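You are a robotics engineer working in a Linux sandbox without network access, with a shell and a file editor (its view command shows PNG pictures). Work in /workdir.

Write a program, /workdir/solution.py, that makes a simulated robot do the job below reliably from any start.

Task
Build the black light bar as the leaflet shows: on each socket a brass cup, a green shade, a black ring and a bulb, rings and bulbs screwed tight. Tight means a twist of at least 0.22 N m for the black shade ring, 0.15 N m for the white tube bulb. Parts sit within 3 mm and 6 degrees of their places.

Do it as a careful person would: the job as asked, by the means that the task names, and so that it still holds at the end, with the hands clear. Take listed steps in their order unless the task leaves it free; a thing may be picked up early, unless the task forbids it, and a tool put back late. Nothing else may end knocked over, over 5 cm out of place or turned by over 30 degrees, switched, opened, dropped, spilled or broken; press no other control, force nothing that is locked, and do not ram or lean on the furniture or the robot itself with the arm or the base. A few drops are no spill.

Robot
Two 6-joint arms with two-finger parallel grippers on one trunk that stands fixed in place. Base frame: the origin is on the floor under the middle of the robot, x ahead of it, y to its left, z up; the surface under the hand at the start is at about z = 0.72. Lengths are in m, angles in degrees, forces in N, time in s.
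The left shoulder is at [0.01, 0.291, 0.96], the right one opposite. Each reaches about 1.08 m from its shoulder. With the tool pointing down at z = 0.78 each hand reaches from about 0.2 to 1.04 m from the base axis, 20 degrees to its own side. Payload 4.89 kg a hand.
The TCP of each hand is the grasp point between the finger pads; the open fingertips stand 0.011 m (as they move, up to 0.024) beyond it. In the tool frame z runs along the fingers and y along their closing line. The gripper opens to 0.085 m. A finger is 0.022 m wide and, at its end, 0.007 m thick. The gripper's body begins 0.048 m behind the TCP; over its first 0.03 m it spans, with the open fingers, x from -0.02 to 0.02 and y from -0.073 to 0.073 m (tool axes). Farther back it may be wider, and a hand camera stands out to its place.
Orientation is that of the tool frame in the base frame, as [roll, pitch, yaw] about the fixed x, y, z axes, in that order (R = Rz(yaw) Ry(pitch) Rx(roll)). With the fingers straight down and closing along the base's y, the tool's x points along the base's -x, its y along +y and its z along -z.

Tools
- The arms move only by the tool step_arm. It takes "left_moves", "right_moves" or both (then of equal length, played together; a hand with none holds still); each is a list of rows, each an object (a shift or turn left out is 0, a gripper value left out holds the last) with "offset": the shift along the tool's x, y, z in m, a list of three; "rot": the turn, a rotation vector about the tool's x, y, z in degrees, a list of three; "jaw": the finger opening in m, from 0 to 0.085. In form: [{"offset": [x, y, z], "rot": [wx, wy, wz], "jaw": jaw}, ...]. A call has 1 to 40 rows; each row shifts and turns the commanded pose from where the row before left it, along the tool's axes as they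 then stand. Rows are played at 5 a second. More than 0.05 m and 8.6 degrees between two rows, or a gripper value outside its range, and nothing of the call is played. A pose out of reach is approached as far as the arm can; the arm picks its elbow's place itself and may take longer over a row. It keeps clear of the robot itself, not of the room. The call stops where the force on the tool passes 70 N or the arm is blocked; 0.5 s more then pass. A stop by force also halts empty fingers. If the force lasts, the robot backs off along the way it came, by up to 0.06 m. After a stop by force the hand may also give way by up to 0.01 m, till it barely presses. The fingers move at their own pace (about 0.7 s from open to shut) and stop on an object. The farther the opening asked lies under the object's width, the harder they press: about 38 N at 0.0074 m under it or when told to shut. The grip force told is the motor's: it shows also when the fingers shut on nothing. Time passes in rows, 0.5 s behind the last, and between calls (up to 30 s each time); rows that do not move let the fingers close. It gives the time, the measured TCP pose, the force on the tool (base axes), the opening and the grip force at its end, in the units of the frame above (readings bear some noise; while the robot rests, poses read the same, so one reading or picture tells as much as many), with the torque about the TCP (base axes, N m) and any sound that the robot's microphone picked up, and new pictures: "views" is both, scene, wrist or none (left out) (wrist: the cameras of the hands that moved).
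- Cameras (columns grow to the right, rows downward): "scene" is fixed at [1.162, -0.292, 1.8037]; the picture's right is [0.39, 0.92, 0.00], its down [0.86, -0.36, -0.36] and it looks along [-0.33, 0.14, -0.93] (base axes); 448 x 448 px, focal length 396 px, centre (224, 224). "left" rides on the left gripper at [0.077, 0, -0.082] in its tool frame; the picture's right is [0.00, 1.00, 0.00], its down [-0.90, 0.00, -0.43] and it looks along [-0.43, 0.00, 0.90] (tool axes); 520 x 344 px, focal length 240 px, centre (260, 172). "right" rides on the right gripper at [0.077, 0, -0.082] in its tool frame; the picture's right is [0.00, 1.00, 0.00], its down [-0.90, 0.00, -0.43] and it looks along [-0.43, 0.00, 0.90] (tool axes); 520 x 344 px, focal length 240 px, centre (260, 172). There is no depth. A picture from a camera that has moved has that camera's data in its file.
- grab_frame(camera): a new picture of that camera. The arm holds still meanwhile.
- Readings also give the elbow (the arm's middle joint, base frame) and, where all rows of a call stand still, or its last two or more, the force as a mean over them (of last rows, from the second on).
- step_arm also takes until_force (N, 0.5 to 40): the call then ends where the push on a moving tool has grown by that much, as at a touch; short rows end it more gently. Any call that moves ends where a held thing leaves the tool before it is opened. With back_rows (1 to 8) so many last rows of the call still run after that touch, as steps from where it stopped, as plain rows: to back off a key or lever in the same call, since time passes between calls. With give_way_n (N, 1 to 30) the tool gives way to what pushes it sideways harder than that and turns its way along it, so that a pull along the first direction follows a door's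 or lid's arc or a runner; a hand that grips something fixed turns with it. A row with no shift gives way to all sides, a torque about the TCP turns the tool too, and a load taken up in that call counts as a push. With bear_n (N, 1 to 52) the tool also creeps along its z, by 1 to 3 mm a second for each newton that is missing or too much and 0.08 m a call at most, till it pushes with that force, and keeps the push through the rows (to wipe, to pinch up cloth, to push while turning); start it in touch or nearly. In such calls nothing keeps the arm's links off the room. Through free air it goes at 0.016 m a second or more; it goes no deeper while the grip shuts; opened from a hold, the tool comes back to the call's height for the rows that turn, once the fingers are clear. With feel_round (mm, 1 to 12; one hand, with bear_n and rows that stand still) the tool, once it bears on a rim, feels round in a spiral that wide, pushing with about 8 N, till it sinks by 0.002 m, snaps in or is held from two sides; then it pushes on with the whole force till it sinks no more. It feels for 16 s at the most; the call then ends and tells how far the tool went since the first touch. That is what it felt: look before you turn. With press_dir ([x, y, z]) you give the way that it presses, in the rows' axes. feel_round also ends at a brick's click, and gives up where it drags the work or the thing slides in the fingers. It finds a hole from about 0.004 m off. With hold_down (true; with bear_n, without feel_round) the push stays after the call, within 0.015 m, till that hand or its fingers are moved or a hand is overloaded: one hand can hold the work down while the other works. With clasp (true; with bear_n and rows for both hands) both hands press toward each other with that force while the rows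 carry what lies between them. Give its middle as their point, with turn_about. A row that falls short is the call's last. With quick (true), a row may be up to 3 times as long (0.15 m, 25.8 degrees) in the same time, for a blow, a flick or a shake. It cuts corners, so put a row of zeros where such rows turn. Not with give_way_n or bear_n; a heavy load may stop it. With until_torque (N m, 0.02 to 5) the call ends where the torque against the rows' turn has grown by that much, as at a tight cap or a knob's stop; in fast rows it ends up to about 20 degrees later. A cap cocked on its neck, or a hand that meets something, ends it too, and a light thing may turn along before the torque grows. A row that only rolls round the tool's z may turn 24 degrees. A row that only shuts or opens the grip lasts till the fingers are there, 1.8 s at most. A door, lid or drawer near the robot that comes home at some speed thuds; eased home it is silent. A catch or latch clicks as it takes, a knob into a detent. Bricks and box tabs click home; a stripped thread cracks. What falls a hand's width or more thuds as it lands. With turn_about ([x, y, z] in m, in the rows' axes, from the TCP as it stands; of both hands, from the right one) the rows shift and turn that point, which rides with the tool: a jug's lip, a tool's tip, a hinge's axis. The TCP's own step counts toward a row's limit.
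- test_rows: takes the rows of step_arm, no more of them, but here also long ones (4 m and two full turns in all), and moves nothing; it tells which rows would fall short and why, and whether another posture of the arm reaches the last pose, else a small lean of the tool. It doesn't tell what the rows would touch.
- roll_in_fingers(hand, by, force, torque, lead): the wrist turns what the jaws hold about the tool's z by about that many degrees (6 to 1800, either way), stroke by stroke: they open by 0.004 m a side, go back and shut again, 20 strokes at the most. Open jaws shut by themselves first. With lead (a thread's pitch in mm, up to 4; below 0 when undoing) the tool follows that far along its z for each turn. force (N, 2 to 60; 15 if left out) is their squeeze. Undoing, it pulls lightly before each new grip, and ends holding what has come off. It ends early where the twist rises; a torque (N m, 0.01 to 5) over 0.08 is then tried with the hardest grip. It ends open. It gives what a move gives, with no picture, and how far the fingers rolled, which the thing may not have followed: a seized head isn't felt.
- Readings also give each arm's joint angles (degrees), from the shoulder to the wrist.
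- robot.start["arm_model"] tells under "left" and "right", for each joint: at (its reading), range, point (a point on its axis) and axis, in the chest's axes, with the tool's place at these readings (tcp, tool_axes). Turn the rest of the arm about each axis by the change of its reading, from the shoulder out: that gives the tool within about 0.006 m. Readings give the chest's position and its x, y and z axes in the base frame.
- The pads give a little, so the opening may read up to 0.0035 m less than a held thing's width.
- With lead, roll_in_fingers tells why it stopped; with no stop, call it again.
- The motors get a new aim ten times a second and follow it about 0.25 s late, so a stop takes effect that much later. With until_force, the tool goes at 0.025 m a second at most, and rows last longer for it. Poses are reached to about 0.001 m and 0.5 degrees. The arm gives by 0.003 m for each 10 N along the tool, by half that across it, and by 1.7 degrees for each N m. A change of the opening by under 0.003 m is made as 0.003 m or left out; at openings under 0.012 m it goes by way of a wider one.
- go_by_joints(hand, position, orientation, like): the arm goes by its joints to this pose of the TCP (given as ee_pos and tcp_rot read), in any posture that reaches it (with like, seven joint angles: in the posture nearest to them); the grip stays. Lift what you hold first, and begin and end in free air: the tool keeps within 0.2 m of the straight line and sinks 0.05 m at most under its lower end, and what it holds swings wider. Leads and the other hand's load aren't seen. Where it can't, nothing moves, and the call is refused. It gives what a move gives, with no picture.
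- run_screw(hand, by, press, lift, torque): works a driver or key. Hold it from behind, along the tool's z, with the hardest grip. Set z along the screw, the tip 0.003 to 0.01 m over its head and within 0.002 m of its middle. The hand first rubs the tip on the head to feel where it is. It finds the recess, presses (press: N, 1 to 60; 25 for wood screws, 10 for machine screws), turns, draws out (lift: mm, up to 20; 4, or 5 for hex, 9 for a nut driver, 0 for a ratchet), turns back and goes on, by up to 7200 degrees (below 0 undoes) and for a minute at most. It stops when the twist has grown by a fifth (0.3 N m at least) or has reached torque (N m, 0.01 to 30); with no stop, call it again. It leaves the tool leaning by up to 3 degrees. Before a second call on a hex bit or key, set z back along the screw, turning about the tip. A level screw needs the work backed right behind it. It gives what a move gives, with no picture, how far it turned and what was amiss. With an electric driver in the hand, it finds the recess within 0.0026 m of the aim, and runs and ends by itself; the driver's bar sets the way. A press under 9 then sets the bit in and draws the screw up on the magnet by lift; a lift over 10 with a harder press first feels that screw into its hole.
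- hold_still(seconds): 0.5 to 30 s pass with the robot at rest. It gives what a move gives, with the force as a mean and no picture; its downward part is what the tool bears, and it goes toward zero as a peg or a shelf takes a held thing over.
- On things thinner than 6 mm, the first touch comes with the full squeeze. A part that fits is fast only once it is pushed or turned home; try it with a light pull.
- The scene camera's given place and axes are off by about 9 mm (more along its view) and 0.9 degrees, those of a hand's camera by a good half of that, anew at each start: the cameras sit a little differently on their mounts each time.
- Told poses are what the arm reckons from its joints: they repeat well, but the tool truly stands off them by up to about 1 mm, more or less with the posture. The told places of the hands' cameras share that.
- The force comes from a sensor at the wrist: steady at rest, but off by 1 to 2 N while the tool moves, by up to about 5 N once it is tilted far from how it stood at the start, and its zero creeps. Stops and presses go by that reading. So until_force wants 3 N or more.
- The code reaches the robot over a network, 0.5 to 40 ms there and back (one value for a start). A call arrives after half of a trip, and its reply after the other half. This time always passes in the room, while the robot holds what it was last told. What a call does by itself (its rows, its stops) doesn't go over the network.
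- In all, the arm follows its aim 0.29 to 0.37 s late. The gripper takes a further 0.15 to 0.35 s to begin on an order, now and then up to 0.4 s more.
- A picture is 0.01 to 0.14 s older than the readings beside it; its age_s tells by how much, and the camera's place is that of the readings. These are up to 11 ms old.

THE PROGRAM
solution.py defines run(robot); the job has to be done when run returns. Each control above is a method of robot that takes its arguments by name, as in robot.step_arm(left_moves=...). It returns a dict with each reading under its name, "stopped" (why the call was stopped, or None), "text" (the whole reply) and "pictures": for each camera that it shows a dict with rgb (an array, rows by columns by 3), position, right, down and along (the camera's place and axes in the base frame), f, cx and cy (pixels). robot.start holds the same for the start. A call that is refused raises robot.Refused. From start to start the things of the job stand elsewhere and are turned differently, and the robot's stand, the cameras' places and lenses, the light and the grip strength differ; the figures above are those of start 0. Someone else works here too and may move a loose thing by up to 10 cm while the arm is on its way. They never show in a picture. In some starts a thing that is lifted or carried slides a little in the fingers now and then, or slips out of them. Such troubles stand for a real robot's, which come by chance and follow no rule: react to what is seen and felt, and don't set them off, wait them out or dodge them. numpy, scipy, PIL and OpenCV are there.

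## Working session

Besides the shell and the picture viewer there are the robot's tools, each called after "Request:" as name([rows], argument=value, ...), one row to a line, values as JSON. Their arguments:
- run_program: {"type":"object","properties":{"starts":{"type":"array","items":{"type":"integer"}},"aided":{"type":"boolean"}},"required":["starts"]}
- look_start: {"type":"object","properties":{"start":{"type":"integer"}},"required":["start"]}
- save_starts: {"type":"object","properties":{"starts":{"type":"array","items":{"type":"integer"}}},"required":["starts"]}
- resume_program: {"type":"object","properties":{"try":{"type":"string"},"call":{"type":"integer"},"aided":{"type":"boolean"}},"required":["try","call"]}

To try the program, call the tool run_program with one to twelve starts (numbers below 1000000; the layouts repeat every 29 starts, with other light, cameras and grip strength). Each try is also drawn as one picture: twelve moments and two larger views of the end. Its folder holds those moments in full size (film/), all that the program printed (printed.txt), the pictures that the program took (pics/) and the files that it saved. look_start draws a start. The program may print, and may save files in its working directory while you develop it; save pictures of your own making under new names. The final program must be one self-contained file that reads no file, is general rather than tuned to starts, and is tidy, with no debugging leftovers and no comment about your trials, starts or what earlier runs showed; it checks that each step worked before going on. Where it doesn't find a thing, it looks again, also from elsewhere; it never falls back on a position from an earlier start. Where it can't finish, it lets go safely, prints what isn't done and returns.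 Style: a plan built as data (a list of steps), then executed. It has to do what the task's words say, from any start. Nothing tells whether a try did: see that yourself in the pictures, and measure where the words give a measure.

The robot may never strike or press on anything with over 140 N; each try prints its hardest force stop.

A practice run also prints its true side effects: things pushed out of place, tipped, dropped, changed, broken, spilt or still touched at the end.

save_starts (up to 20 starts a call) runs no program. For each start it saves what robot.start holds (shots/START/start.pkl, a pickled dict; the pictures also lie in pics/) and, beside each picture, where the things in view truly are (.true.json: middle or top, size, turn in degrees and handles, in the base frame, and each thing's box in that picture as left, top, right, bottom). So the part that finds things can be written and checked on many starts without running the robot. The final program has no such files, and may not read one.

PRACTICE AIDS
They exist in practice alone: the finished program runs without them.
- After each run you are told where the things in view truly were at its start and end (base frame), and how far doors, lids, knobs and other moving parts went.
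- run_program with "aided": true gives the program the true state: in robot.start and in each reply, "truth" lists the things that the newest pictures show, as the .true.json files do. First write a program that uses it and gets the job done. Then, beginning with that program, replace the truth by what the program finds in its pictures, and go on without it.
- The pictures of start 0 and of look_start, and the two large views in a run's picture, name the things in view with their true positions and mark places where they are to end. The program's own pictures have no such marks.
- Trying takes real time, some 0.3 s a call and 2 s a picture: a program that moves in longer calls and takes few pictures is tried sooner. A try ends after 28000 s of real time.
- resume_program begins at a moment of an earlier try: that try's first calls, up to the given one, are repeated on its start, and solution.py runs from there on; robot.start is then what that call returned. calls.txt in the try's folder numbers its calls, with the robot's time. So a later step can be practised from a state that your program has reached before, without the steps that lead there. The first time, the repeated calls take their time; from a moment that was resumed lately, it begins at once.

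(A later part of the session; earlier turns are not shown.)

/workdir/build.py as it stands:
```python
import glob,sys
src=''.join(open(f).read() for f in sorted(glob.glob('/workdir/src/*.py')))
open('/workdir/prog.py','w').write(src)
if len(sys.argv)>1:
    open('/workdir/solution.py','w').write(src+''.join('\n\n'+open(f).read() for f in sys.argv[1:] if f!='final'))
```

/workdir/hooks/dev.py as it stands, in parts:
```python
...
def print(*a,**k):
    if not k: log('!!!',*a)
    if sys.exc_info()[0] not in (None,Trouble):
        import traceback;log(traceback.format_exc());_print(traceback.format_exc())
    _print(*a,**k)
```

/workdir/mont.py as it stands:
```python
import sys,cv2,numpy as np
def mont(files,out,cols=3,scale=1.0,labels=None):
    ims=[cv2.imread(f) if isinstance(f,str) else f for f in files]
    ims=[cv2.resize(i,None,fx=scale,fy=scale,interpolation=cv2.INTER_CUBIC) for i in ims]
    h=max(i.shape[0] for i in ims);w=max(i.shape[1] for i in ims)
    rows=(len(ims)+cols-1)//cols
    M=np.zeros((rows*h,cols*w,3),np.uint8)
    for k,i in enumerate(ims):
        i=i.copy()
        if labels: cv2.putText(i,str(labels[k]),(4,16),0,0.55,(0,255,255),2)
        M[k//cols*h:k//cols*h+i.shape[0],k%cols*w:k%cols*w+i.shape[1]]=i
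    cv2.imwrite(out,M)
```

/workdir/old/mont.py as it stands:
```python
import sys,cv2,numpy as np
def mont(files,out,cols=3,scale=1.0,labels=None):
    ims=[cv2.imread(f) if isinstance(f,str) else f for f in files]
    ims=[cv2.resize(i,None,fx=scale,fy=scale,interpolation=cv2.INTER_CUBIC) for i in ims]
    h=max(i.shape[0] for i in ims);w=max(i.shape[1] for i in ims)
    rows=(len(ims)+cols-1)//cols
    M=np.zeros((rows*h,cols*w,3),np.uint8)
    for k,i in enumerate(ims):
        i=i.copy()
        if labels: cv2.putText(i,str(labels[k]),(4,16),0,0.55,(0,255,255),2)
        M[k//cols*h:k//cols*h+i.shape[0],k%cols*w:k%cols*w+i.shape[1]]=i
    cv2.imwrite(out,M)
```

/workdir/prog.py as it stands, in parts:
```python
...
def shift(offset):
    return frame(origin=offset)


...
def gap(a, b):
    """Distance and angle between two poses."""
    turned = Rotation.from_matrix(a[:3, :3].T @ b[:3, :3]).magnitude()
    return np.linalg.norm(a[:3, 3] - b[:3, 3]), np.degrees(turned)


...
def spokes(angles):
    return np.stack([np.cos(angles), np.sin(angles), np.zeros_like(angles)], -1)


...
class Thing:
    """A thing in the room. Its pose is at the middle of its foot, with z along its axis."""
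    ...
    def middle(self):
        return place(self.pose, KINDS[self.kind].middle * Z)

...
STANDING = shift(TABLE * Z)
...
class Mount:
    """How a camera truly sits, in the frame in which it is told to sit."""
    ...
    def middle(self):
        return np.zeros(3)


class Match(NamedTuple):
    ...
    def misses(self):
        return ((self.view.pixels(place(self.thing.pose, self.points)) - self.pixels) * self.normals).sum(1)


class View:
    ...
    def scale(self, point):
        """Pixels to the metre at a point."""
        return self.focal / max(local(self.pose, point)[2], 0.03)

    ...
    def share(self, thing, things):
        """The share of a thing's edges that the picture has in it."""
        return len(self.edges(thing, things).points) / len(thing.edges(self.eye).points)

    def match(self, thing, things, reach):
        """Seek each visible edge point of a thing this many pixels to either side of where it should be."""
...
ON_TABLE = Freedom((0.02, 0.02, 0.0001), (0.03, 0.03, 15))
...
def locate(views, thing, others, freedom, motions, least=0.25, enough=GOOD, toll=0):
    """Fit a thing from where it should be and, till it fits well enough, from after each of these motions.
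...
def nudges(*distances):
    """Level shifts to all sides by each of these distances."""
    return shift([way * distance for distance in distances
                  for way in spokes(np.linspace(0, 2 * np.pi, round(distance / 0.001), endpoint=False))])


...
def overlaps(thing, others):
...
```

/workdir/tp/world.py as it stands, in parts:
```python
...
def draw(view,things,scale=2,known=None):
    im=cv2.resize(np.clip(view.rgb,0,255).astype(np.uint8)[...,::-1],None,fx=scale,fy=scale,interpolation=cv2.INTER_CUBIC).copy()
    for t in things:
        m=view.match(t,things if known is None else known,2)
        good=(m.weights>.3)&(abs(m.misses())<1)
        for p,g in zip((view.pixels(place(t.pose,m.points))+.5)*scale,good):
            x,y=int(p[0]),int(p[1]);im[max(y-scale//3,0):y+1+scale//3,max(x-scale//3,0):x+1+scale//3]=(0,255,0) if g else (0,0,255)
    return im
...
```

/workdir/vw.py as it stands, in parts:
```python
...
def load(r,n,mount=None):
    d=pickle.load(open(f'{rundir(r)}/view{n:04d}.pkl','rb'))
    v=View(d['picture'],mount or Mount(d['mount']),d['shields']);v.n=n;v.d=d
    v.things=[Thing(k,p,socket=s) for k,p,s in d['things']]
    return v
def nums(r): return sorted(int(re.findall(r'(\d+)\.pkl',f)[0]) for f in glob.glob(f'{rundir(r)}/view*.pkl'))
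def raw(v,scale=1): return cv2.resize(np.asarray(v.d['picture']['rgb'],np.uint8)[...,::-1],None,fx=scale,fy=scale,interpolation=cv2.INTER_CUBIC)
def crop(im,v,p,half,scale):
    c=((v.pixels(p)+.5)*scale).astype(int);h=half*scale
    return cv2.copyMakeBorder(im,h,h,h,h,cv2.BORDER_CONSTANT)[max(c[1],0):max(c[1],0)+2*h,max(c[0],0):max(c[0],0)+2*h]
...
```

```bash
cd /workdir && cat hooks/dev.py; cat tp/tplan2.txt | cut -c1-400
```

```text
# development hook: logs to log.txt, pickles views; never part of the final program
import pickle,time,functools,sys
np.set_printoptions(precision=4,suppress=True,linewidth=200)
_LOG=open('log.txt','w');_T0=time.time();_S={'truth':[],'n':0,'job':None,'pic':0}
_NAMES={'brass socket cup':'cup','green enamel shade':'shade','black shade ring':'ring','white tube bulb':'bulb','bulb block':'block','leaflet':'leaflet','black light bar':'bar'}
def log(*a):
    j=_S['job'];print(f"[{_S['n']} {j.rig.readings.get('time_s',0):.0f}s/{time.time()-_T0:.0f}]",*a,file=_LOG,flush=True)
def terr(t):
    c=[x for x in _S['truth'] if _NAMES.get(x['name'])==t.kind]
    if not c: return '-'
    x=min(c,key=lambda x:np.linalg.norm(np.array(x['centre'])-t.middle))
    return f"{np.round((t.middle-x['centre'])*1000,1)} tilt {angle(t.axis,Z):.0f}/{x['tilt']}"
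_call=Rig.call
def call(self,control,**kw):
    r=_call(self,control,**kw);_S['n']+=1
    if r.get('pictures'):
        _S['truth']=r.get('truth',[]);_S['lastpics']=r['pictures']
    if r['stopped'] or control=='roll_in_fingers' or 'sound' in str(r.keys()) or 'leant' in str(r.keys()):
        s=kw.get('hand') or ('left' if 'left_moves' in kw else 'right')
        log('   ',control,{k:v for k,v in kw.items() if not k.endswith('moves') and k!='press_dir'},(r['stopped'] or '').replace('the force on the tool changed by as much as was asked','TOUCH').split('; the commanded')[0],r.get(s+'_ee_pos'),r.get(s+'_tcp_rot'),'F',r.get(s+'_wrist_force'),'jaw',r.get(s+'_opening'),{k:v for k,v in r.items() if not k.startswith(('left','right','chest','pictures','text','truth','time_s','stopped'))})
    return r
Rig.call=call
_vinit=View.__init__
def vinit(self,picture,mount,shields):
    _vinit(self,picture,mount,shields);j=_S['job'];self.n=_S['n']
    pickle.dump(dict(picture=picture,mount=mount.pose,shields=shields,truth=_S['truth'],things=[(t.kind,t.pose,t.socket) for t in j.room.things],state=[dict(vars(t)) for t in j.room.things],
        hands=[(h.side,h.pose,h.opening,h.held and j.room.things.index(h.held),h.hold) for h in j.hands]),open(f"view{_S['n']:04d}.pkl",'wb'))
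View.__init__=vinit
_jinit=Job.__init__
def jinit(self,robot): _jinit(self,robot);_S['job']=self
Job.__init__=jinit
def wrap(cls,name,after):
    f=getattr(cls,name)
    @functools.wraps(f)
    def g(*a,**k):
        r=f(*a,**k);after(r,*a,**k);return r
    setattr(cls,name,g)
def _room(r,e,*a):
    for m in [h.mount for h in e.hands]: log('   mount',m.pose[:3,3]*1000,Rotation.from_matrix(m.pose[:3,:3]).as_rotvec(degrees=True))
    log('   bar',e.room.bar.middle,len(e.sightings))
def _stock(r,e,p):
    log('   stock',' '.join(f'{t.kind}({t.middle[0]:.3f},{t.middle[1]:.3f}){accord(witnesses(e.views,t,e.room.without(t)),t,e.room.without(t)):.2f}' for t in e.room.things if t.socket is None))
    log('   table',np.round(e.table.sides,2),np.round(e.table.ends,2),[(round(float(b.pose[1,3]),2),float(b.half[2])) for b in e.room.bounds],'phantoms',e.phantoms)
wrap(Eyes,'survey',_room);wrap(Eyes,'calibrate',_room);wrap(Eyes,'take_stock',_stock)
wrap(Job,'tighten',lambda r,j,t:log('    TIGHT' if t.tight else '    NOTTIGHT',t.kind,t.socket,t.rolled))
wrap(Eyes,'refit',lambda r,e,v,t,l:(len(v)==1 or not r) and log('    refit',len(v),t.kind,r,f'{v[0].agreement(t,e.room.things):.2f}',t.middle,terr(t)))
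wrap(Eyes,'refit_bar',lambda r,e,v:log('    bar',f'{r:.2f}',e.room.bar.middle,f'{np.degrees(np.arctan2(*e.room.bar.pose[1::-1,0])):.2f}'))
def _hold(r,e,v,h):
    nom=Thing(h.held.kind,h.pose@np.linalg.inv(_S['hold0']))
    log('    hold',h.held.kind,f'{r:.2f}','slide',(h.held.middle-nom.middle)@h.pose[:3,:3]*1000,f'{angle(h.held.axis,nom.axis):.1f}deg','err',terr(h.held))
wrap(Eyes,'refit_hold',_hold)
wrap(Eyes,'seating',lambda r,e,v,t:log('    seating',t.kind,t.socket,f'{r[0]:.2f} {r[1][2,3]-TABLE:.4f}',terr(Thing(t.kind,r[1]))))
wrap(Planner,'next_move',lambda m,*a:log('  move',m.thing.kind,m.thing.middle,m.arm.side,f'cost {m.cost:.1f} pitch {angle(m.pick[:3,2],-Z):.0f} open {m.grasp.opening:.3f} socket',m.socket))
wrap(Planner,'early_move',lambda m,*a:m and log('  early',m.thing.kind,m.thing.middle,m.arm.side,f'cost {m.cost:.1f}',m.drop[:3,3]))
wrap(Hand,'grip',lambda r,h,t,g,p:(log('    grip',h.opening),_S.update(hold0=h.hold)))
wrap(Job,'draw_off',lambda r,j,h:log('    draw_off',r))
wrap(Job,'insert',lambda r,j,h,d:log('    insert',r,(h.pose[:3,3]-d[:3,3])*1000,h.reading('wrist_force')))
_attempt=attempt
def attempt(job,step,tries=7):
    log(step.title);return _attempt(job,step,tries)
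_print=print
def print(*a,**k):
    if not k: log('!!!',*a)
    if sys.exc_info()[0] not in (None,Trouble):
        import traceback;log(traceback.format_exc());_print(traceback.format_exc())
    _print(*a,**k)
0 19s cR0.2/0>0 cR0.8/14>1 cR2.1/28>2 EARLY bR7.1/30* sR0.0/0>0 sR0.0/0>1 sL0.0/0>2 rR0.6/0>0[r0] rR0.9/7>1[r0] rR1.5/14>2[l3]
    (0, 1, 2) 18s bR0.3/57>1[r0] bL2.8/30>2[l5] bL4.4/33* bR0.4/29>0[r0]
```

```bash
cd /workdir && ls runs/038_start81 | head; cat runs/038_start81/printed.txt | head -20; grep -n -i "trouble\|not where" runs/038_start81/log.txt | head -20; cat vw.py; cat st.py
```

```text
calls.txt
film
film.png
log.txt
pics
printed.txt
solution.py
view0006.pkl
view0008.pkl
view0010.pkl
Trouble with 'put on the third ring': a ring is not where it was thought to be.
Trouble with 'put on the third ring': a ring is not where it was thought to be.
Trouble with 'put on the third ring': a ring is not where it was thought to be.
The light bar is built.
105:[202 828s/960] !!! Trouble with 'put on the third ring': a ring is not where it was thought to be.
115:[259 1057s/1200] !!! Trouble with 'put on the third ring': a ring is not where it was thought to be.
123:[314 1284s/1469] !!! Trouble with 'put on the third ring': a ring is not where it was thought to be.
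# load pickled views of a run
import pickle,glob,sys,re
from world import *
from mont import mont
def rundir(r):
    a=str(r).split("_");return glob.glob(f"/workdir/runs/{int(a[0]):03d}_start"+(a[1] if a[1:] else "*"))[0]
def load(r,n,mount=None):
    d=pickle.load(open(f'{rundir(r)}/view{n:04d}.pkl','rb'))
    v=View(d['picture'],mount or Mount(d['mount']),d['shields']);v.n=n;v.d=d
    v.things=[Thing(k,p,socket=s) for k,p,s in d['things']]
    return v
def nums(r): return sorted(int(re.findall(r'(\d+)\.pkl',f)[0]) for f in glob.glob(f'{rundir(r)}/view*.pkl'))
def raw(v,scale=1): return cv2.resize(np.asarray(v.d['picture']['rgb'],np.uint8)[...,::-1],None,fx=scale,fy=scale,interpolation=cv2.INTER_CUBIC)
def crop(im,v,p,half,scale):
    c=((v.pixels(p)+.5)*scale).astype(int);h=half*scale
    return cv2.copyMakeBorder(im,h,h,h,h,cv2.BORDER_CONSTANT)[max(c[1],0):max(c[1],0)+2*h,max(c[0],0):max(c[0],0)+2*h]
if __name__=='__main__':
    r=sys.argv[1];ns=[int(a) for a in sys.argv[2:] if a.isdigit()];sc=2 if len(ns)<=2 else 1
    vs=[load(r,n) for n in ns]
    mont([raw(v,sc) if 'raw' in sys.argv else draw(v,v.things,sc) for v in vs],'v/a.png',1 if sc==2 else 3 if len(ns)>4 else 2,labels=ns)
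# room as the program knew it at a pickled view
from vw import *
def room_at(r,n):
    s=int(r.split('_')[1]);tr=full_room(s%29);d=load(r,n).d
    tr.things=[Thing(**t) for t in d['state']];return tr
```

```bash
cd /workdir && sed -n 1,12p runs/038_start81/log.txt | cut -c1-330; sed -n 92,140p runs/038_start81/log.txt | cut -c1-330
```

```text
[0 0s/0] raise the arms
[4 14s/4] look the table over
[22 59s/22] find the bar and the parts
[22 59s/392]    mount [-0.787  -0.5351 -9.6148] [ 0.2387 -0.0476 -0.0721]
[22 59s/392]    mount [-1.3395  0.4883 15.8585] [-0.5278  0.0211 -0.1028]
[22 59s/392]    bar [ 0.8002 -0.1114  0.757 ] 7
[22 59s/392] calibrate the cameras
[52 191s/537]    mount [  0.0526  -0.2122 -10.5204] [ 0.2425 -0.0817 -0.0423]
[52 191s/537]    mount [-0.8842  2.3311 16.2309] [-0.4042  0.0388 -0.0305]
[52 191s/537]    bar [ 0.7999 -0.1106  0.7571] 21
[52 191s/537] make sure of every part
[52 191s/539]     bar 0.85 [ 0.8001 -0.111   0.7571] 89.90
[185 696s/875]     hold ring 0.88 slide [-3.5767 -0.3047 -0.2677] 0.5deg err [ 0.1 -0.1  0.3] tilt 0/0
[185 696s/875]     bar 0.81 [ 0.7985 -0.1105  0.7569] 90.31
[188 702s/879]     step_arm {'until_force': 6} stopped in row 8 (right hand): TOUCH [0.795, -0.1097, 0.8063] [-179.8, -0.3, 174.6] F [0.3, -0.4, 0.5] jaw 0.0541 {}
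[188 702s/879]     insert True [0.2371 0.1291 0.0374] [ 0.3 -0.4  0.5]
[191 708s/882]     seating ring 1 0.88 0.0622 [-0.1 -0.6 -0.8] tilt 1/0
[191 708s/882] screw the second ring tight
[193 713s/885]     bar 0.82 [ 0.7984 -0.1103  0.7569] 90.40
[196 795s/933]     roll_in_fingers {'hand': 'right', 'by': 1188.0000000000005, 'force': 18, 'torque': 0.42, 'lead': 3.0} the twist at the wrist rose to the torque asked for [0.7985, -0.1106, 0.8032] [179.4, -0.2, 123.0] F [-0.7, -1.1, 0.0] jaw 0.0683 {'fingers rolled': 1055.0, 'strokes': 8}
[197 807s/944]     roll_in_fingers {'hand': 'right', 'by': 300, 'force': 18, 'torque': 0.42, 'lead': 3.0} the twist at the wrist rose to the torque asked for [0.7985, -0.1107, 0.8028] [179.9, -0.2, 122.2] F [-0.5, -1.7, -0.2] jaw 0.0665 {'fingers rolled': 0.0, 'strokes': 2}
[198 810s/944]     TIGHT ring 1 1055.0
[198 810s/944] put on the third ring
[198 810s/953]   move ring [ 0.8886 -0.5593  0.728 ] right cost 4.4 pitch 35 open 0.070 socket 0
[202 828s/960]     refit 1 ring False 0.47 [ 0.8886 -0.5593  0.728 ] [ 0.6 -1.3  0. ] tilt 0/0
[202 828s/960] !!! Trouble with 'put on the third ring': a ring is not where it was thought to be.
[225 891s/984]     bar 0.76 [ 0.7988 -0.1111  0.7569] 90.32
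[227 927s/1098]     seating ring 0 0.51 0.0437 [   4.2 -150.2  -10.4] tilt 8/0
[229 934s/1106]     seating ring 0 0.35 0.0712 [   1.3 -151.    17.2] tilt 2/0
[254 1034s/1181]     refit 8 ring False 0.00 [ 0.8883 -0.5588  0.728 ] [ 0.3 -0.8  0. ] tilt 0/0
[256 1042s/1184]     refit 1 ring True 0.57 [ 0.8884 -0.5586  0.728 ] [ 0.4 -0.6  0. ] tilt 0/0
[256 1042s/1185]    stock bar(0.799,-0.111)0.76 leaflet(0.428,-0.208)0.86 block(0.673,0.177)0.86 bulb(0.590,0.195)0.85 bulb(0.890,0.271)0.79 bulb(0.797,0.310)0.74 ring(0.888,-0.559)0.50
[256 1042s/1185]    table [-0.18  0.5 ] [-0.48  0.8 ] [(-1.13, 2.0), (0.9, 0.1), (1.07, 0.3)] phantoms [array([ 0.8886, -0.5593,  0.728 ])]
[256 1042s/1194]   move ring [ 0.8884 -0.5586  0.728 ] right cost 4.4 pitch 35 open 0.070 socket 0
[259 1057s/1200]     refit 1 ring False 0.46 [ 0.8884 -0.5586  0.728 ] [ 0.4 -0.6  0. ] tilt 0/0
[259 1057s/1200] !!! Trouble with 'put on the third ring': a ring is not where it was thought to be.
[282 1120s/1225]     bar 0.74 [ 0.7988 -0.111   0.7569] 90.36
[284 1156s/1366]     seating ring 0 0.55 0.0414 [   5.  -149.2  -12.7] tilt 7/0
[286 1164s/1371]     seating ring 0 0.35 0.0672 [   2.2 -155.5   12.6] tilt 23/0
[311 1266s/1456]    stock bar(0.799,-0.111)0.74 leaflet(0.428,-0.208)0.87 block(0.674,0.178)0.86 bulb(0.591,0.195)0.94 bulb(0.890,0.270)0.77 bulb(0.797,0.310)0.73 ring(0.889,-0.559)0.74
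[311 1266s/1456]    table [-0.18  0.5 ] [-0.48  0.8 ] [(-1.13, 2.0), (0.9, 0.1), (1.07, 0.3)] phantoms [array([ 0.8886, -0.5593,  0.728 ]), array([ 0.8884, -0.5586,  0.728 ])]
[311 1266s/1462]   move ring [ 0.8886 -0.5588  0.728 ] right cost 4.4 pitch 35 open 0.070 socket 0
[314 1284s/1469]     refit 1 ring False 0.46 [ 0.8886 -0.5588  0.728 ] [ 0.6 -0.8  0. ] tilt 0/0
[314 1284s/1469] !!! Trouble with 'put on the third ring': a ring is not where it was thought to be.
[337 1347s/1491]     bar 0.78 [ 0.7987 -0.1111  0.7569] 90.31
[339 1383s/1586]     seating ring 0 0.50 0.0461 [   4.4 -149.5   -8. ] tilt 5/0
[341 1391s/1590]     seating ring 0 0.39 0.0617 [   3.8 -150.8    7.6] tilt 9/0
[368 1518s/1664]    stock bar(0.799,-0.111)0.77 leaflet(0.428,-0.208)0.89 block(0.674,0.177)0.85 bulb(0.590,0.195)0.97 bulb(0.890,0.271)0.80 bulb(0.797,0.310)0.75 ring(0.888,-0.559)0.75
[368 1518s/1664]    table [-0.18  0.5 ] [-0.48  0.8 ] [(-1.13, 2.0), (0.9, 0.1), (1.07, 0.3)] phantoms [array([ 0.8886, -0.5593,  0.728 ]), array([ 0.8884, -0.5586,  0.728 ]), array([ 0.8886, -0.5588,  0.728 ])]
[368 1518s/1670]   move ring [ 0.8885 -0.5589  0.728 ] right cost 4.4 pitch 35 open 0.070 socket 0
[371 1535s/1676]     refit 1 ring True 0.53 [ 0.8873 -0.5603  0.728 ] [-0.7 -2.3  0. ] tilt 0/0
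[374 1544s/1679]     grip 0.0547
[377 1558s/1687]     hold ring 0.89 slide [-1.0611 -0.6122 -2.1471] 0.4deg err [-1.2 -0.6  0.9] tilt 0/1
[377 1558s/1687]     bar 0.84 [ 0.7978 -0.111   0.7569] 90.42
[380 1564s/1690]     step_arm {'until_force': 6} stopped in row 8 (right hand): TOUCH [0.8041, -0.2632, 0.8087] [179.7, -34.7, 144.5] F [-1.0, -0.4, 0.4] jaw 0.0547 {}
[380 1564s/1690]     insert True [0.6076 0.3165 0.5204] [-1.  -0.4  0.4]
[383 1569s/1692]     seating ring 0 0.90 0.0630 [-0.7 -0.6  0. ] tilt 4/0
[383 1569s/1692] screw the third ring tight
[386 1577s/1695]     bar 0.77 [ 0.7987 -0.1108  0.7569] 90.47
[389 1656s/1746]     roll_in_fingers {'hand': 'right', 'by': 1188.0000000000005, 'force': 18, 'torque': 0.42, 'lead': 3.0} the twist at the wrist rose to the torque asked for [0.7975, -0.2599, 0.8037] [-179.8, 0.1, 107.9] F [-0.1, -0.9, -0.5] jaw 0.0677 {'fingers rolled': 1055.0, 'strokes': 8}
[390 1669s/1754]     roll_in_fingers {'hand': 'right', 'by': 300, 'force': 18, 'torque': 0.42, 'lead': 3.0} the twist at the wrist rose to the torque asked for [0.7954, -0.2598, 0.8036] [-179.8, 0.0, 107.7] F [0.4, -0.4, -0.3] jaw 0.0665 {'fingers rolled': 0.0, 'strokes': 2}
```

```bash
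cd /workdir && grep -n "!!!" runs/038_start83/log.txt | cut -c1-200; n=$(grep -n "holds fast" runs/038_start83/log.txt | head -1 | cut -d: -f1); sed -n $((n-32)),$((n+22))p runs/038_start83/log.txt | cut -c1-300
```

```text
99:[191 694s/815] !!! Trouble with 'put on the second ring': the hand met something on the way down to the ring.
186:[372 1566s/1357] !!! Trouble with 'put on the third bulb': the bulb holds fast on its socket.
196:[403 1738s/1451] !!! The light bar is built.
[302 1269s/1178]     refit 1 block True 0.97 [0.78   0.1405 0.732 ] [-0.   0.5 -0. ] tilt 0/0
[305 1277s/1181]     grip 0.045
[310 1292s/1191]     hold bulb 0.81 slide [ 2.0061 -0.2948 -0.7498] 0.2deg err [-0.3  0.5 -0.9] tilt 0/1
[310 1292s/1191]     bar 0.90 [ 0.8471 -0.159   0.7566] -89.73
[313 1299s/1195]     step_arm {'until_force': 6} stopped in row 8 (left hand): TOUCH [0.839, -0.0066, 0.8449] [-179.6, 64.7, 162.7] F [3.0, 5.2, 3.9] jaw 0.045 {}
[313 1299s/1195]     insert True [ 0.5924 -0.5592  0.2878] [3.  5.2 3.9]
[316 1304s/1198]     seating bulb 0 0.92 0.0623 [-0.5  0.6 -0.2] tilt 1/0
[316 1304s/1198] screw the second bulb tight
[321 1324s/1205]     bar 0.93 [ 0.8481 -0.16    0.7566] -89.75
[324 1405s/1253]     roll_in_fingers {'hand': 'right', 'by': 1100.0000000000002, 'force': 18, 'torque': 0.32, 'lead': 3.6} the twist at the wrist rose to the torque asked for [0.8476, -0.0099, 0.8491] [179.8, 0.3, 125.4] F [-0.2, -0.5, -0.5] jaw 0.0651 {'fingers rolled': 1055.0, 'strokes': 8}
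[325 1418s/1263]     roll_in_fingers {'hand': 'right', 'by': 300, 'force': 18, 'torque': 0.32, 'lead': 3.6} the twist at the wrist rose to the torque asked for [0.8475, -0.0098, 0.8496] [179.9, 0.4, 120.5] F [-0.4, 0.2, -0.5] jaw 0.0657 {'fingers rolled': 0.0, 'strokes': 2}
[326 1421s/1264]     TIGHT bulb 0 1055.0
[326 1421s/1264] put on the third bulb
[326 1421s/1288]   move bulb [0.9453 0.1898 0.742 ] left cost 4.5 pitch 21 open 0.060 socket None
[330 1449s/1296]     refit 1 bulb True 0.79 [0.9455 0.1892 0.742 ] [-0.5  0.2 -0. ] tilt 93/93
[330 1449s/1296]     refit 1 block True 0.93 [0.7799 0.1402 0.732 ] [-0.1  0.2 -0. ] tilt 0/0
[333 1457s/1299]     grip 0.045
[340 1483s/1314]     step_arm {'until_force': 5} stopped in row 8 (left hand): TOUCH [0.6804, -0.0282, 0.7533] [-180.0, -21.1, 89.6] F [0.0, -0.4, 0.1] jaw 0.045 {}
[342 1489s/1317]   move bulb [ 0.6804 -0.0294  0.742 ] right cost 0.3 pitch 36 open 0.060 socket 2
[346 1505s/1321]     refit 1 bulb True 0.78 [ 0.6795 -0.0281  0.742 ] [-0.5  0.9  0. ] tilt 93/93
[349 1513s/1324]     grip 0.0443
[355 1532s/1340]     hold bulb 0.84 slide [ 1.0367  0.033  -0.6617] 0.1deg err [-0.8  0.4  0.9] tilt 1/0
[355 1532s/1340]     bar 0.96 [ 0.8462 -0.1586  0.7566] -89.77
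[358 1539s/1343]     step_arm {'until_force': 6} stopped in row 9 (right hand): TOUCH [0.8392, -0.3069, 0.8573] [-179.2, 57.6, 162.6] F [0.6, -0.1, 1.5] jaw 0.0443 {}
[358 1539s/1343]     insert True [-0.4159 -0.7147  0.8538] [ 0.6 -0.1  1.5]
[361 1544s/1346]     seating bulb 2 0.82 0.0718 [-0.2  0.7  9.2] tilt 3/0
[361 1544s/1346]   move bulb [ 0.8468 -0.3093  0.8432] right cost 0.0 pitch 33 open 0.060 socket 2
[365 1551s/1350]     bar 0.41 [ 0.8466 -0.1586  0.7566] -90.12
[368 1559s/1353]     grip 0.0443
[369 1561s/1355]     step_arm {'until_force': 6} stopped in row 3 (right hand): TOUCH [0.8417, -0.3092, 0.8739] [178.6, 32.3, 173.0] F [-0.1, -0.1, 0.5] jaw 0.0443 {}
[369 1561s/1355]     draw_off False
[372 1566s/1357]     seating bulb 2 0.84 0.0628 [-0.6  0.4  0.3] tilt 2/0
[372 1566s/1357] !!! Trouble with 'put on the third bulb': the bulb holds fast on its socket.
[394 1622s/1379]     bar 0.41 [ 0.8486 -0.1594  0.7566] -90.12
[394 1622s/1383]    stock bar(0.849,-0.159)0.36 leaflet(0.479,-0.205)0.88 block(0.779,0.142)0.85
[394 1622s/1383]    table [-0.5   0.18] [-0.8   0.48] [(0.86, 0.1), (1.03, 0.3), (-1.18, 2.0)] phantoms []
[394 1622s/1383] screw the third bulb tight
[397 1635s/1387]     bar 0.71 [ 0.8475 -0.1593  0.7566] -90.31
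[400 1716s/1438]     roll_in_fingers {'hand': 'right', 'by': 1100.0000000000002, 'force': 18, 'torque': 0.32, 'lead': 3.6} the twist at the wrist rose to the torque asked for [0.8469, -0.3099, 0.8487] [179.6, 0.2, 101.0] F [-0.9, 0.1, -0.8] jaw 0.0657 {'fingers rolled': 1050.0, 'strokes': 8}
[401 1729s/1448]     roll_in_fingers {'hand': 'right', 'by': 300, 'force': 18, 'torque': 0.32, 'lead': 3.6} the twist at the wrist rose to the torque asked for [0.847, -0.3096, 0.8491] [179.8, 0.2, 92.3] F [-0.5, -0.2, -0.4] jaw 0.066 {'fingers rolled': 1.0, 'strokes': 2}
[402 1732s/1449]     TIGHT bulb 2 1051.0
[402 1732s/1449] move the hands clear
[403 1738s/1451] !!! The light bar is built.
```

```bash
cd /workdir && OMP_NUM_THREADS=1 python3 - <<'E'
from vw import *
ims=[]
for r,n in (('38_81',202),('38_81',256),('38_81',371),('38_83',361)):
    v=load(r,n)
    tgt=np.array([0.8885,-0.559,0.728]) if '81' in r else np.array([0.847,-0.309,0.83])
    ims.append(crop(raw(v,4),v,tgt,60 if '81' in r else 100,4)); ims[-1]=cv2.resize(ims[-1],(480,480))
    ims.append(cv2.resize(crop(draw(v,v.things,4),v,tgt,60 if '81' in r else 100,4),(480,480)))
mont(ims,'v/a.png',4)
E
```

```text
(no output)
```

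View /workdir/v/a.png

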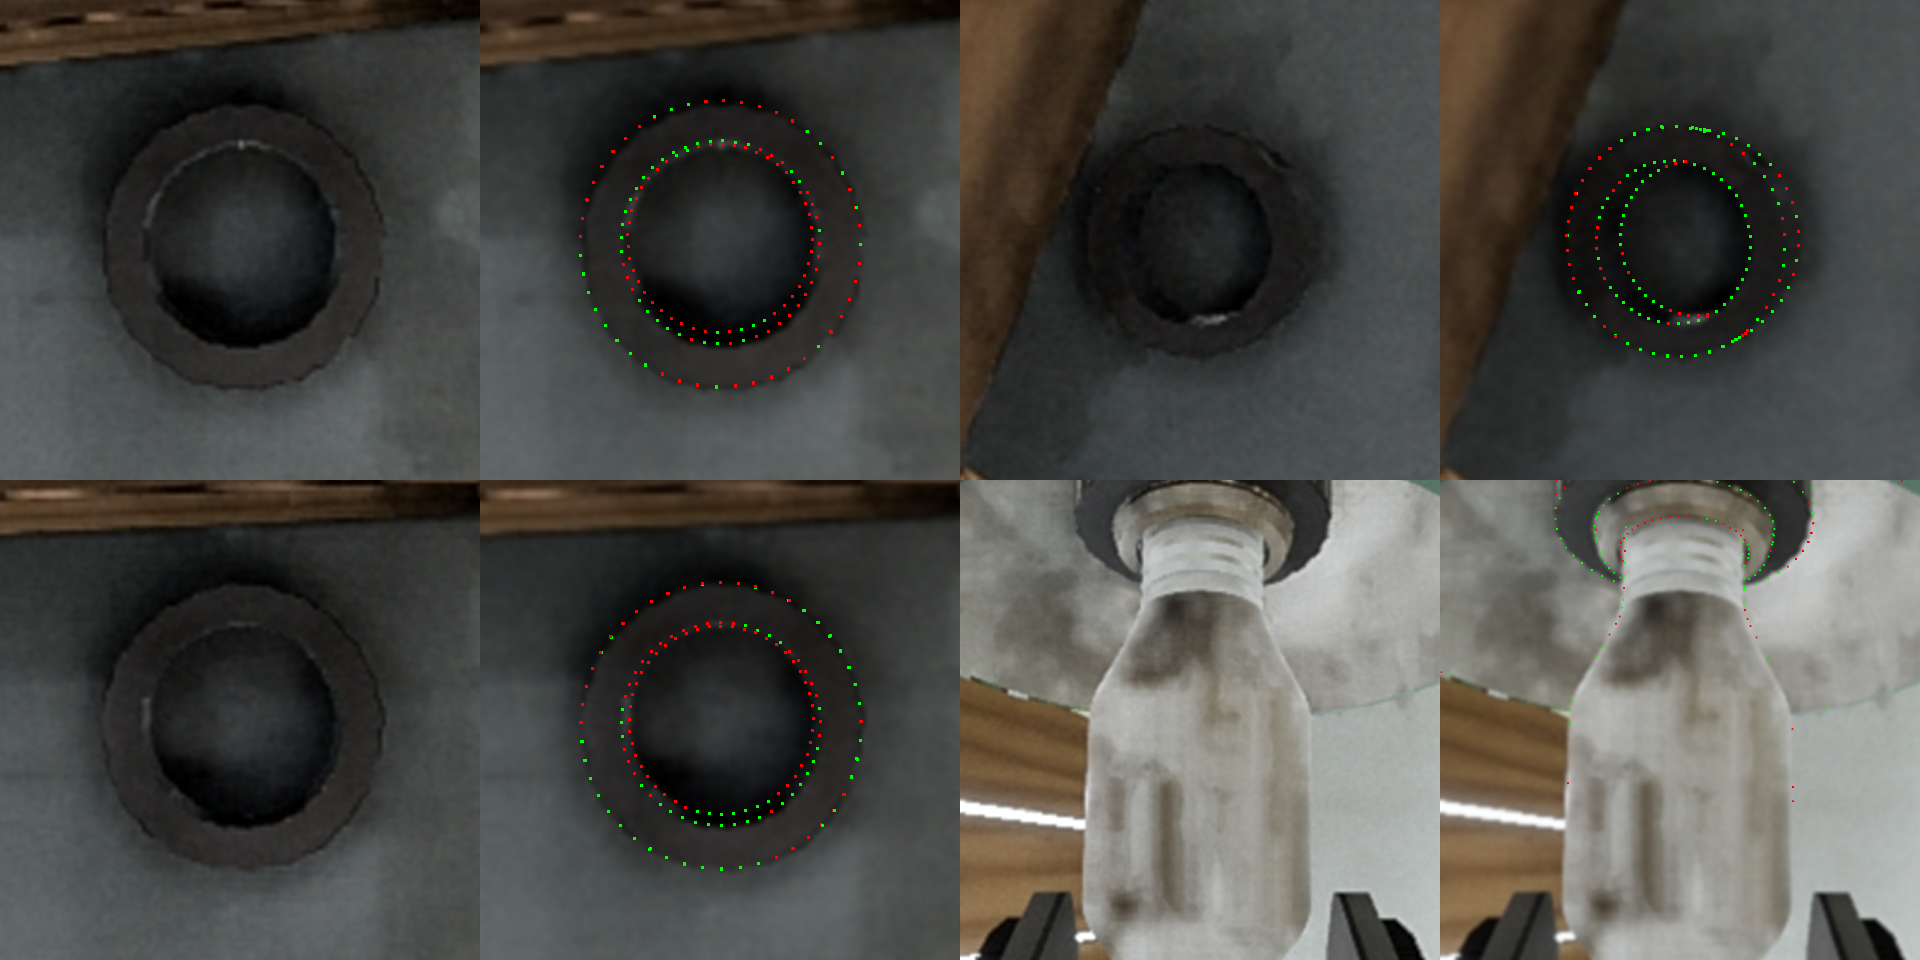

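```bash
cd /workdir && cat world.py | head -60; python3 build.py hooks/dev.py; cat > tring.py <<'E'
from vw import *
import pickle
rows=[]
for d in sorted(glob.glob('runs/038_start*')):
    r='38_'+d.split('start')[1]
    for n in nums(r):
        try: v=load(r,n)
        except Exception as e: continue
        if n<52: v.mount=Mount(load(r,[k for k in nums(r) if k>52 and [h for h in load(r,k).d['hands']]][0]).d['mount']) if False else v.mount
        if n<=52: continue
        for x in v.d['truth']:
            if x['name']=='black shade ring' and x['centre'][2]<0.735 and x['tilt']<10:
                t=Thing('ring',shift(np.array(x['centre'])*(1,1,0))@STANDING)
                others=[o for o in v.things if not(o.kind=='ring' and np.linalg.norm(o.middle-t.middle)<0.03)]
                if v.share(t,others)<0.5: continue
                rows.append((r,n,t.pose))
pickle.dump(rows,open('rings.pkl','wb'));print(len(rows))
E
OMP_NUM_THREADS=1 python3 tring.py
```

```text
# offline helpers: rooms from the truth
import pickle,numpy as np
from prog import *
from tab import truth
np.set_printoptions(precision=4,suppress=True,linewidth=200)
NAMES={'brass socket cup':'cup','green enamel shade':'shade','black shade ring':'ring','white tube bulb':'bulb','bulb block':'block','leaflet':'leaflet'}
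FLIP=(6,11,12,19,27)
def true_thing(t,flip=False):
    k=NAMES.get(t['name']);c=np.array(t['centre'],float)
    if k is None: return None
    if k=='bulb' and t['tilt']>45:
        return Thing(k,shift((c[0],c[1],0))@turn(Z,t['yaw']-90)@lying(k))
    if k=='block': return Thing(k,shift((c[0],c[1],TABLE))@turn(Z,t['yaw']+90))
    if k=='leaflet': return Thing(k,shift((c[0],c[1],TABLE))@turn(Z,t['yaw']))
    return Thing(k,shift(c-KINDS[k].middle*Z))
def true_room(i):
    d=pickle.load(open(f'/workdir/shots/{i}/start.pkl','rb'))
    arms=[Arm(s,np.array(d['arm_model'][s]['point'][0] if isinstance(d['arm_model'][s],dict) and 'point' in d['arm_model'][s] else d['arm_model'][s]['joints'][0]['point'])+d['chest position']) for s in ('left','right')]
    room=Room(arms);T=truth(i)
    room.things=[x for x in (true_thing(t) for t in T) if x]
    return room,T,d
if __name__=='__main__':
    d=pickle.load(open('shots/0/start.pkl','rb'));print(d.keys());print(d['arm_model']['left'])
    for i in range(29):
        T=truth(i);print(i,[(t['name'],t['centre'],t['yaw']) for t in T if t['name'] not in NAMES or t['name'] in('bulb block','leaflet')],len([t for t in T if NAMES.get(t['name']) in PARTS]))
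BAR={}
def true_bar(i,T):
    for t in T:
        if t['name']=='black light bar': return np.array(t['centre'][:2]),t['yaw']
    b=[t for t in T if t['name']=='bulb block'][0]['centre']
    return np.array({1:(.85,-.21),17:(.85,-.11),23:(.8,-.11)}.get(i,(b[0]+.07,b[1]-.3))),90
def full_room(i):
    d=pickle.load(open(f'/workdir/shots/{i}/start.pkl','rb'))
    arms=[Arm(s,np.array(d['arm_model'][s]['point'][0])+d['chest position']) for s in ('left','right')]
    room=Room(arms);T=truth(i)
    room.things=[x for x in (true_thing(t) for t in T) if x]
    c,yaw=true_bar(i,T)
    bar=Thing('bar',shift((*c,TABLE))@turn(Z,yaw));room.things.append(bar)
    room.bounds=[Box((.5,2,2),bar.pose@shift((-.53-.5,0,0))),Box((.5,2,.1),bar.pose@shift((.55+.5,0,0))),Box((.5,2,.3),bar.pose@shift((.74+.5,0,0)))]
    g=np.stack(np.meshgrid(np.arange(-.43,.48,.02),np.arange(-.12,.46,.02),[0]),-1).reshape(-1,3)
    room.spots=place(bar.pose,g)*(1,1,0);room.doubt=0.0
    return room
def why(room,arm,tool,hand,without=()):
    q=arm.joints(tool)
    if not arm.in_range(q): return f'range {np.round(q)}'
    c,r,own=arm.balls(q,hand);res=[(own,'own',-1),]
    def add(d,name): k=int(np.argmin(d));res.append((d[k],name,k-21))
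    add(c[:,2]-TABLE-r,'table')
    for n,b in enumerate(room.bounds): add(b.distance(c)-r,f'bound{n}')
    for t in room.things:
        if t not in without: add(t.distance(c)-r,t.kind)
    res.sort(key=lambda x:x[0])
    return f'{np.round(q)} '+' '.join(f'{n}:{k}:{d*1000:.1f}' for d,n,k in res[:3])
def draw(view,things,scale=2,known=None):
    im=cv2.resize(np.clip(view.rgb,0,255).astype(np.uint8)[...,::-1],None,fx=scale,fy=scale,interpolation=cv2.INTER_CUBIC).copy()
    for t in things:
        m=view.match(t,things if known is None else known,2)
        good=(m.weights>.3)&(abs(m.misses())<1)
        for p,g in zip((view.pixels(place(t.pose,m.points))+.5)*scale,good):
            x,y=int(p[0]),int(p[1]);im[max(y-scale//3,0):y+1+scale//3,max(x-scale//3,0):x+1+scale//3]=(0,255,0) if g else (0,0,255)
286
```

```bash
cd /workdir && cat > tring2.py <<'E'
from vw import *
import pickle
rows=pickle.load(open('rings.pkl','rb'));rng=np.random.default_rng(0);out=[]
def edge(v,t,others):
    m=v.match(t,others,2);slack=max(.8,.0009*v.scale(t.middle))
    return float((np.minimum(2*m.weights,1)*np.exp(-(m.misses()/slack)**2/2)).mean()) if len(m.weights) else 0
for r,n,pose in rows:
    v=load(r,n);t=Thing('ring',pose)
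    others=[o for o in v.things if not(o.kind=='ring' and np.linalg.norm(o.middle-t.middle)<0.03)]
    a,p=locate([v],t,others,ON_TABLE,nudges(0.006),enough=.5)
    f=Thing('ring',p)
    # false place
    fa=fe=-1
    for k in range(20):
        g=Thing('ring',shift(spokes(np.array(rng.uniform(0,6.3)))*rng.uniform(.06,.1))@pose)
        if not overlaps(g,others+[t]) and v.share(g,others)>.5 and 0.3<g.middle[0]<1.0:
            fa,fp=locate([v],g,others+[t],ON_TABLE,nudges(0.006),enough=.5);fe=edge(v,Thing('ring',fp),others);break
    out.append((r,n,v.scale(t.middle),a,edge(v,f,others),1000*gap(p,pose)[0],fa,fe,*t.middle[:2]))
pickle.dump(out,open('rings2.pkl','wb'))
A=np.array([o[2:] for o in out])
for name,s in (('close',A[:,0]>900),('mid',(A[:,0]>550)&(A[:,0]<=900)),('far',A[:,0]<=550)):
    print(name,s.sum())
    for j,l in enumerate(('like','edge','err','flike','fedge'),1): print('  ',l,np.percentile(A[s,j],[0,2,5,10,50,90,95,98,100]).round(2))
for o in out:
    if o[2]>900 and o[3]<.6: print(o[0],o[1],np.round(o[2:],2))
E
time OMP_NUM_THREADS=1 python3 tring2.py
```

```text
close 158
   like [0.   0.48 0.51 0.65 0.82 0.88 0.89 0.9  0.91]
   edge [0.32 0.45 0.56 0.62 0.81 0.89 0.9  0.91 0.92]
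   err [0.   0.15 0.35 0.43 0.97 1.74 2.04 2.73 5.34]
   flike [-1.    0.    0.    0.    0.    0.01  0.02  0.03  0.07]
   fedge [-1.    0.    0.    0.    0.02  0.15  0.19  0.22  0.27]
mid 57
   like [0.   0.   0.   0.   0.86 0.9  0.91 0.92 0.93]
   edge [0.05 0.29 0.39 0.49 0.81 0.89 0.9  0.93 0.94]
   err [0.   0.   0.   0.   0.9  2.24 3.48 4.95 7.04]
   flike [-1.    0.    0.    0.    0.    0.01  0.02  0.04  0.14]
   fedge [-1.    0.    0.    0.    0.03  0.11  0.2   0.26  0.29]
far 71
   like [0.   0.   0.   0.33 0.75 0.84 0.85 0.86 0.87]
   edge [0.31 0.32 0.34 0.46 0.67 0.78 0.8  0.83 0.9 ]
   err [ 0.    0.    0.    0.22  1.99  5.79  6.37 12.62 14.05]
   flike [0.   0.   0.   0.   0.   0.01 0.04 0.07 0.1 ]
   fedge [0.   0.   0.   0.   0.06 0.22 0.25 0.36 0.44]
38_63 55 [1423.3     0.51    0.6     0.75    0.      0.09    0.81   -0.41]
38_70 172 [1133.66    0.29    0.57    0.9     0.      0.02    0.62    0.38]
38_70 187 [1465.82    0.56    0.42    3.43    0.      0.07    0.62    0.38]
38_77 155 [1245.97    0.56    0.61    0.25    0.      0.18    0.38    0.32]
38_81 140 [1009.84    0.      0.66    0.     -1.     -1.      0.91   -0.19]
38_81 177 [1328.32    0.51    0.44    5.34    0.      0.01    0.91   -0.19]
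38_81 202 [1243.73    0.48    0.59    0.4     0.      0.06    0.89   -0.56]
38_81 256 [1030.97    0.57    0.69    0.77    0.      0.17    0.89   -0.56]
38_81 259 [1241.59    0.48    0.5     2.44    0.      0.22    0.89   -0.56]
38_81 314 [1246.01    0.49    0.61    0.14    0.      0.07    0.89   -0.56]
38_81 371 [1241.52    0.51    0.44    2.62    0.      0.15    0.89   -0.56]
38_83 172 [903.82   0.     0.55   0.     0.     0.01   0.95  -0.41]
real	2m23.239s
user	2m20.788s
sys	0m0.572s
```

```bash
cd /workdir && OMP_NUM_THREADS=1 python3 - <<'E'
from vw import *
ims=[]
for r,n,t in (('38_70',172,(.62,.38)),('38_70',187,(.62,.38)),('38_81',177,(.91,-.19)),('38_81',140,(.91,-.19)),('38_83',172,(.95,-.41)),('38_63',55,(.81,-.41)),('38_77',155,(.38,.32))):
    v=load(r,n)
    tgt=np.array([*t,0.728])
    ims.append(cv2.resize(crop(raw(v,3),v,tgt,75,3),(400,400)))
mont(ims,'v/a.png',4)
E
```

```text
(no output)
```

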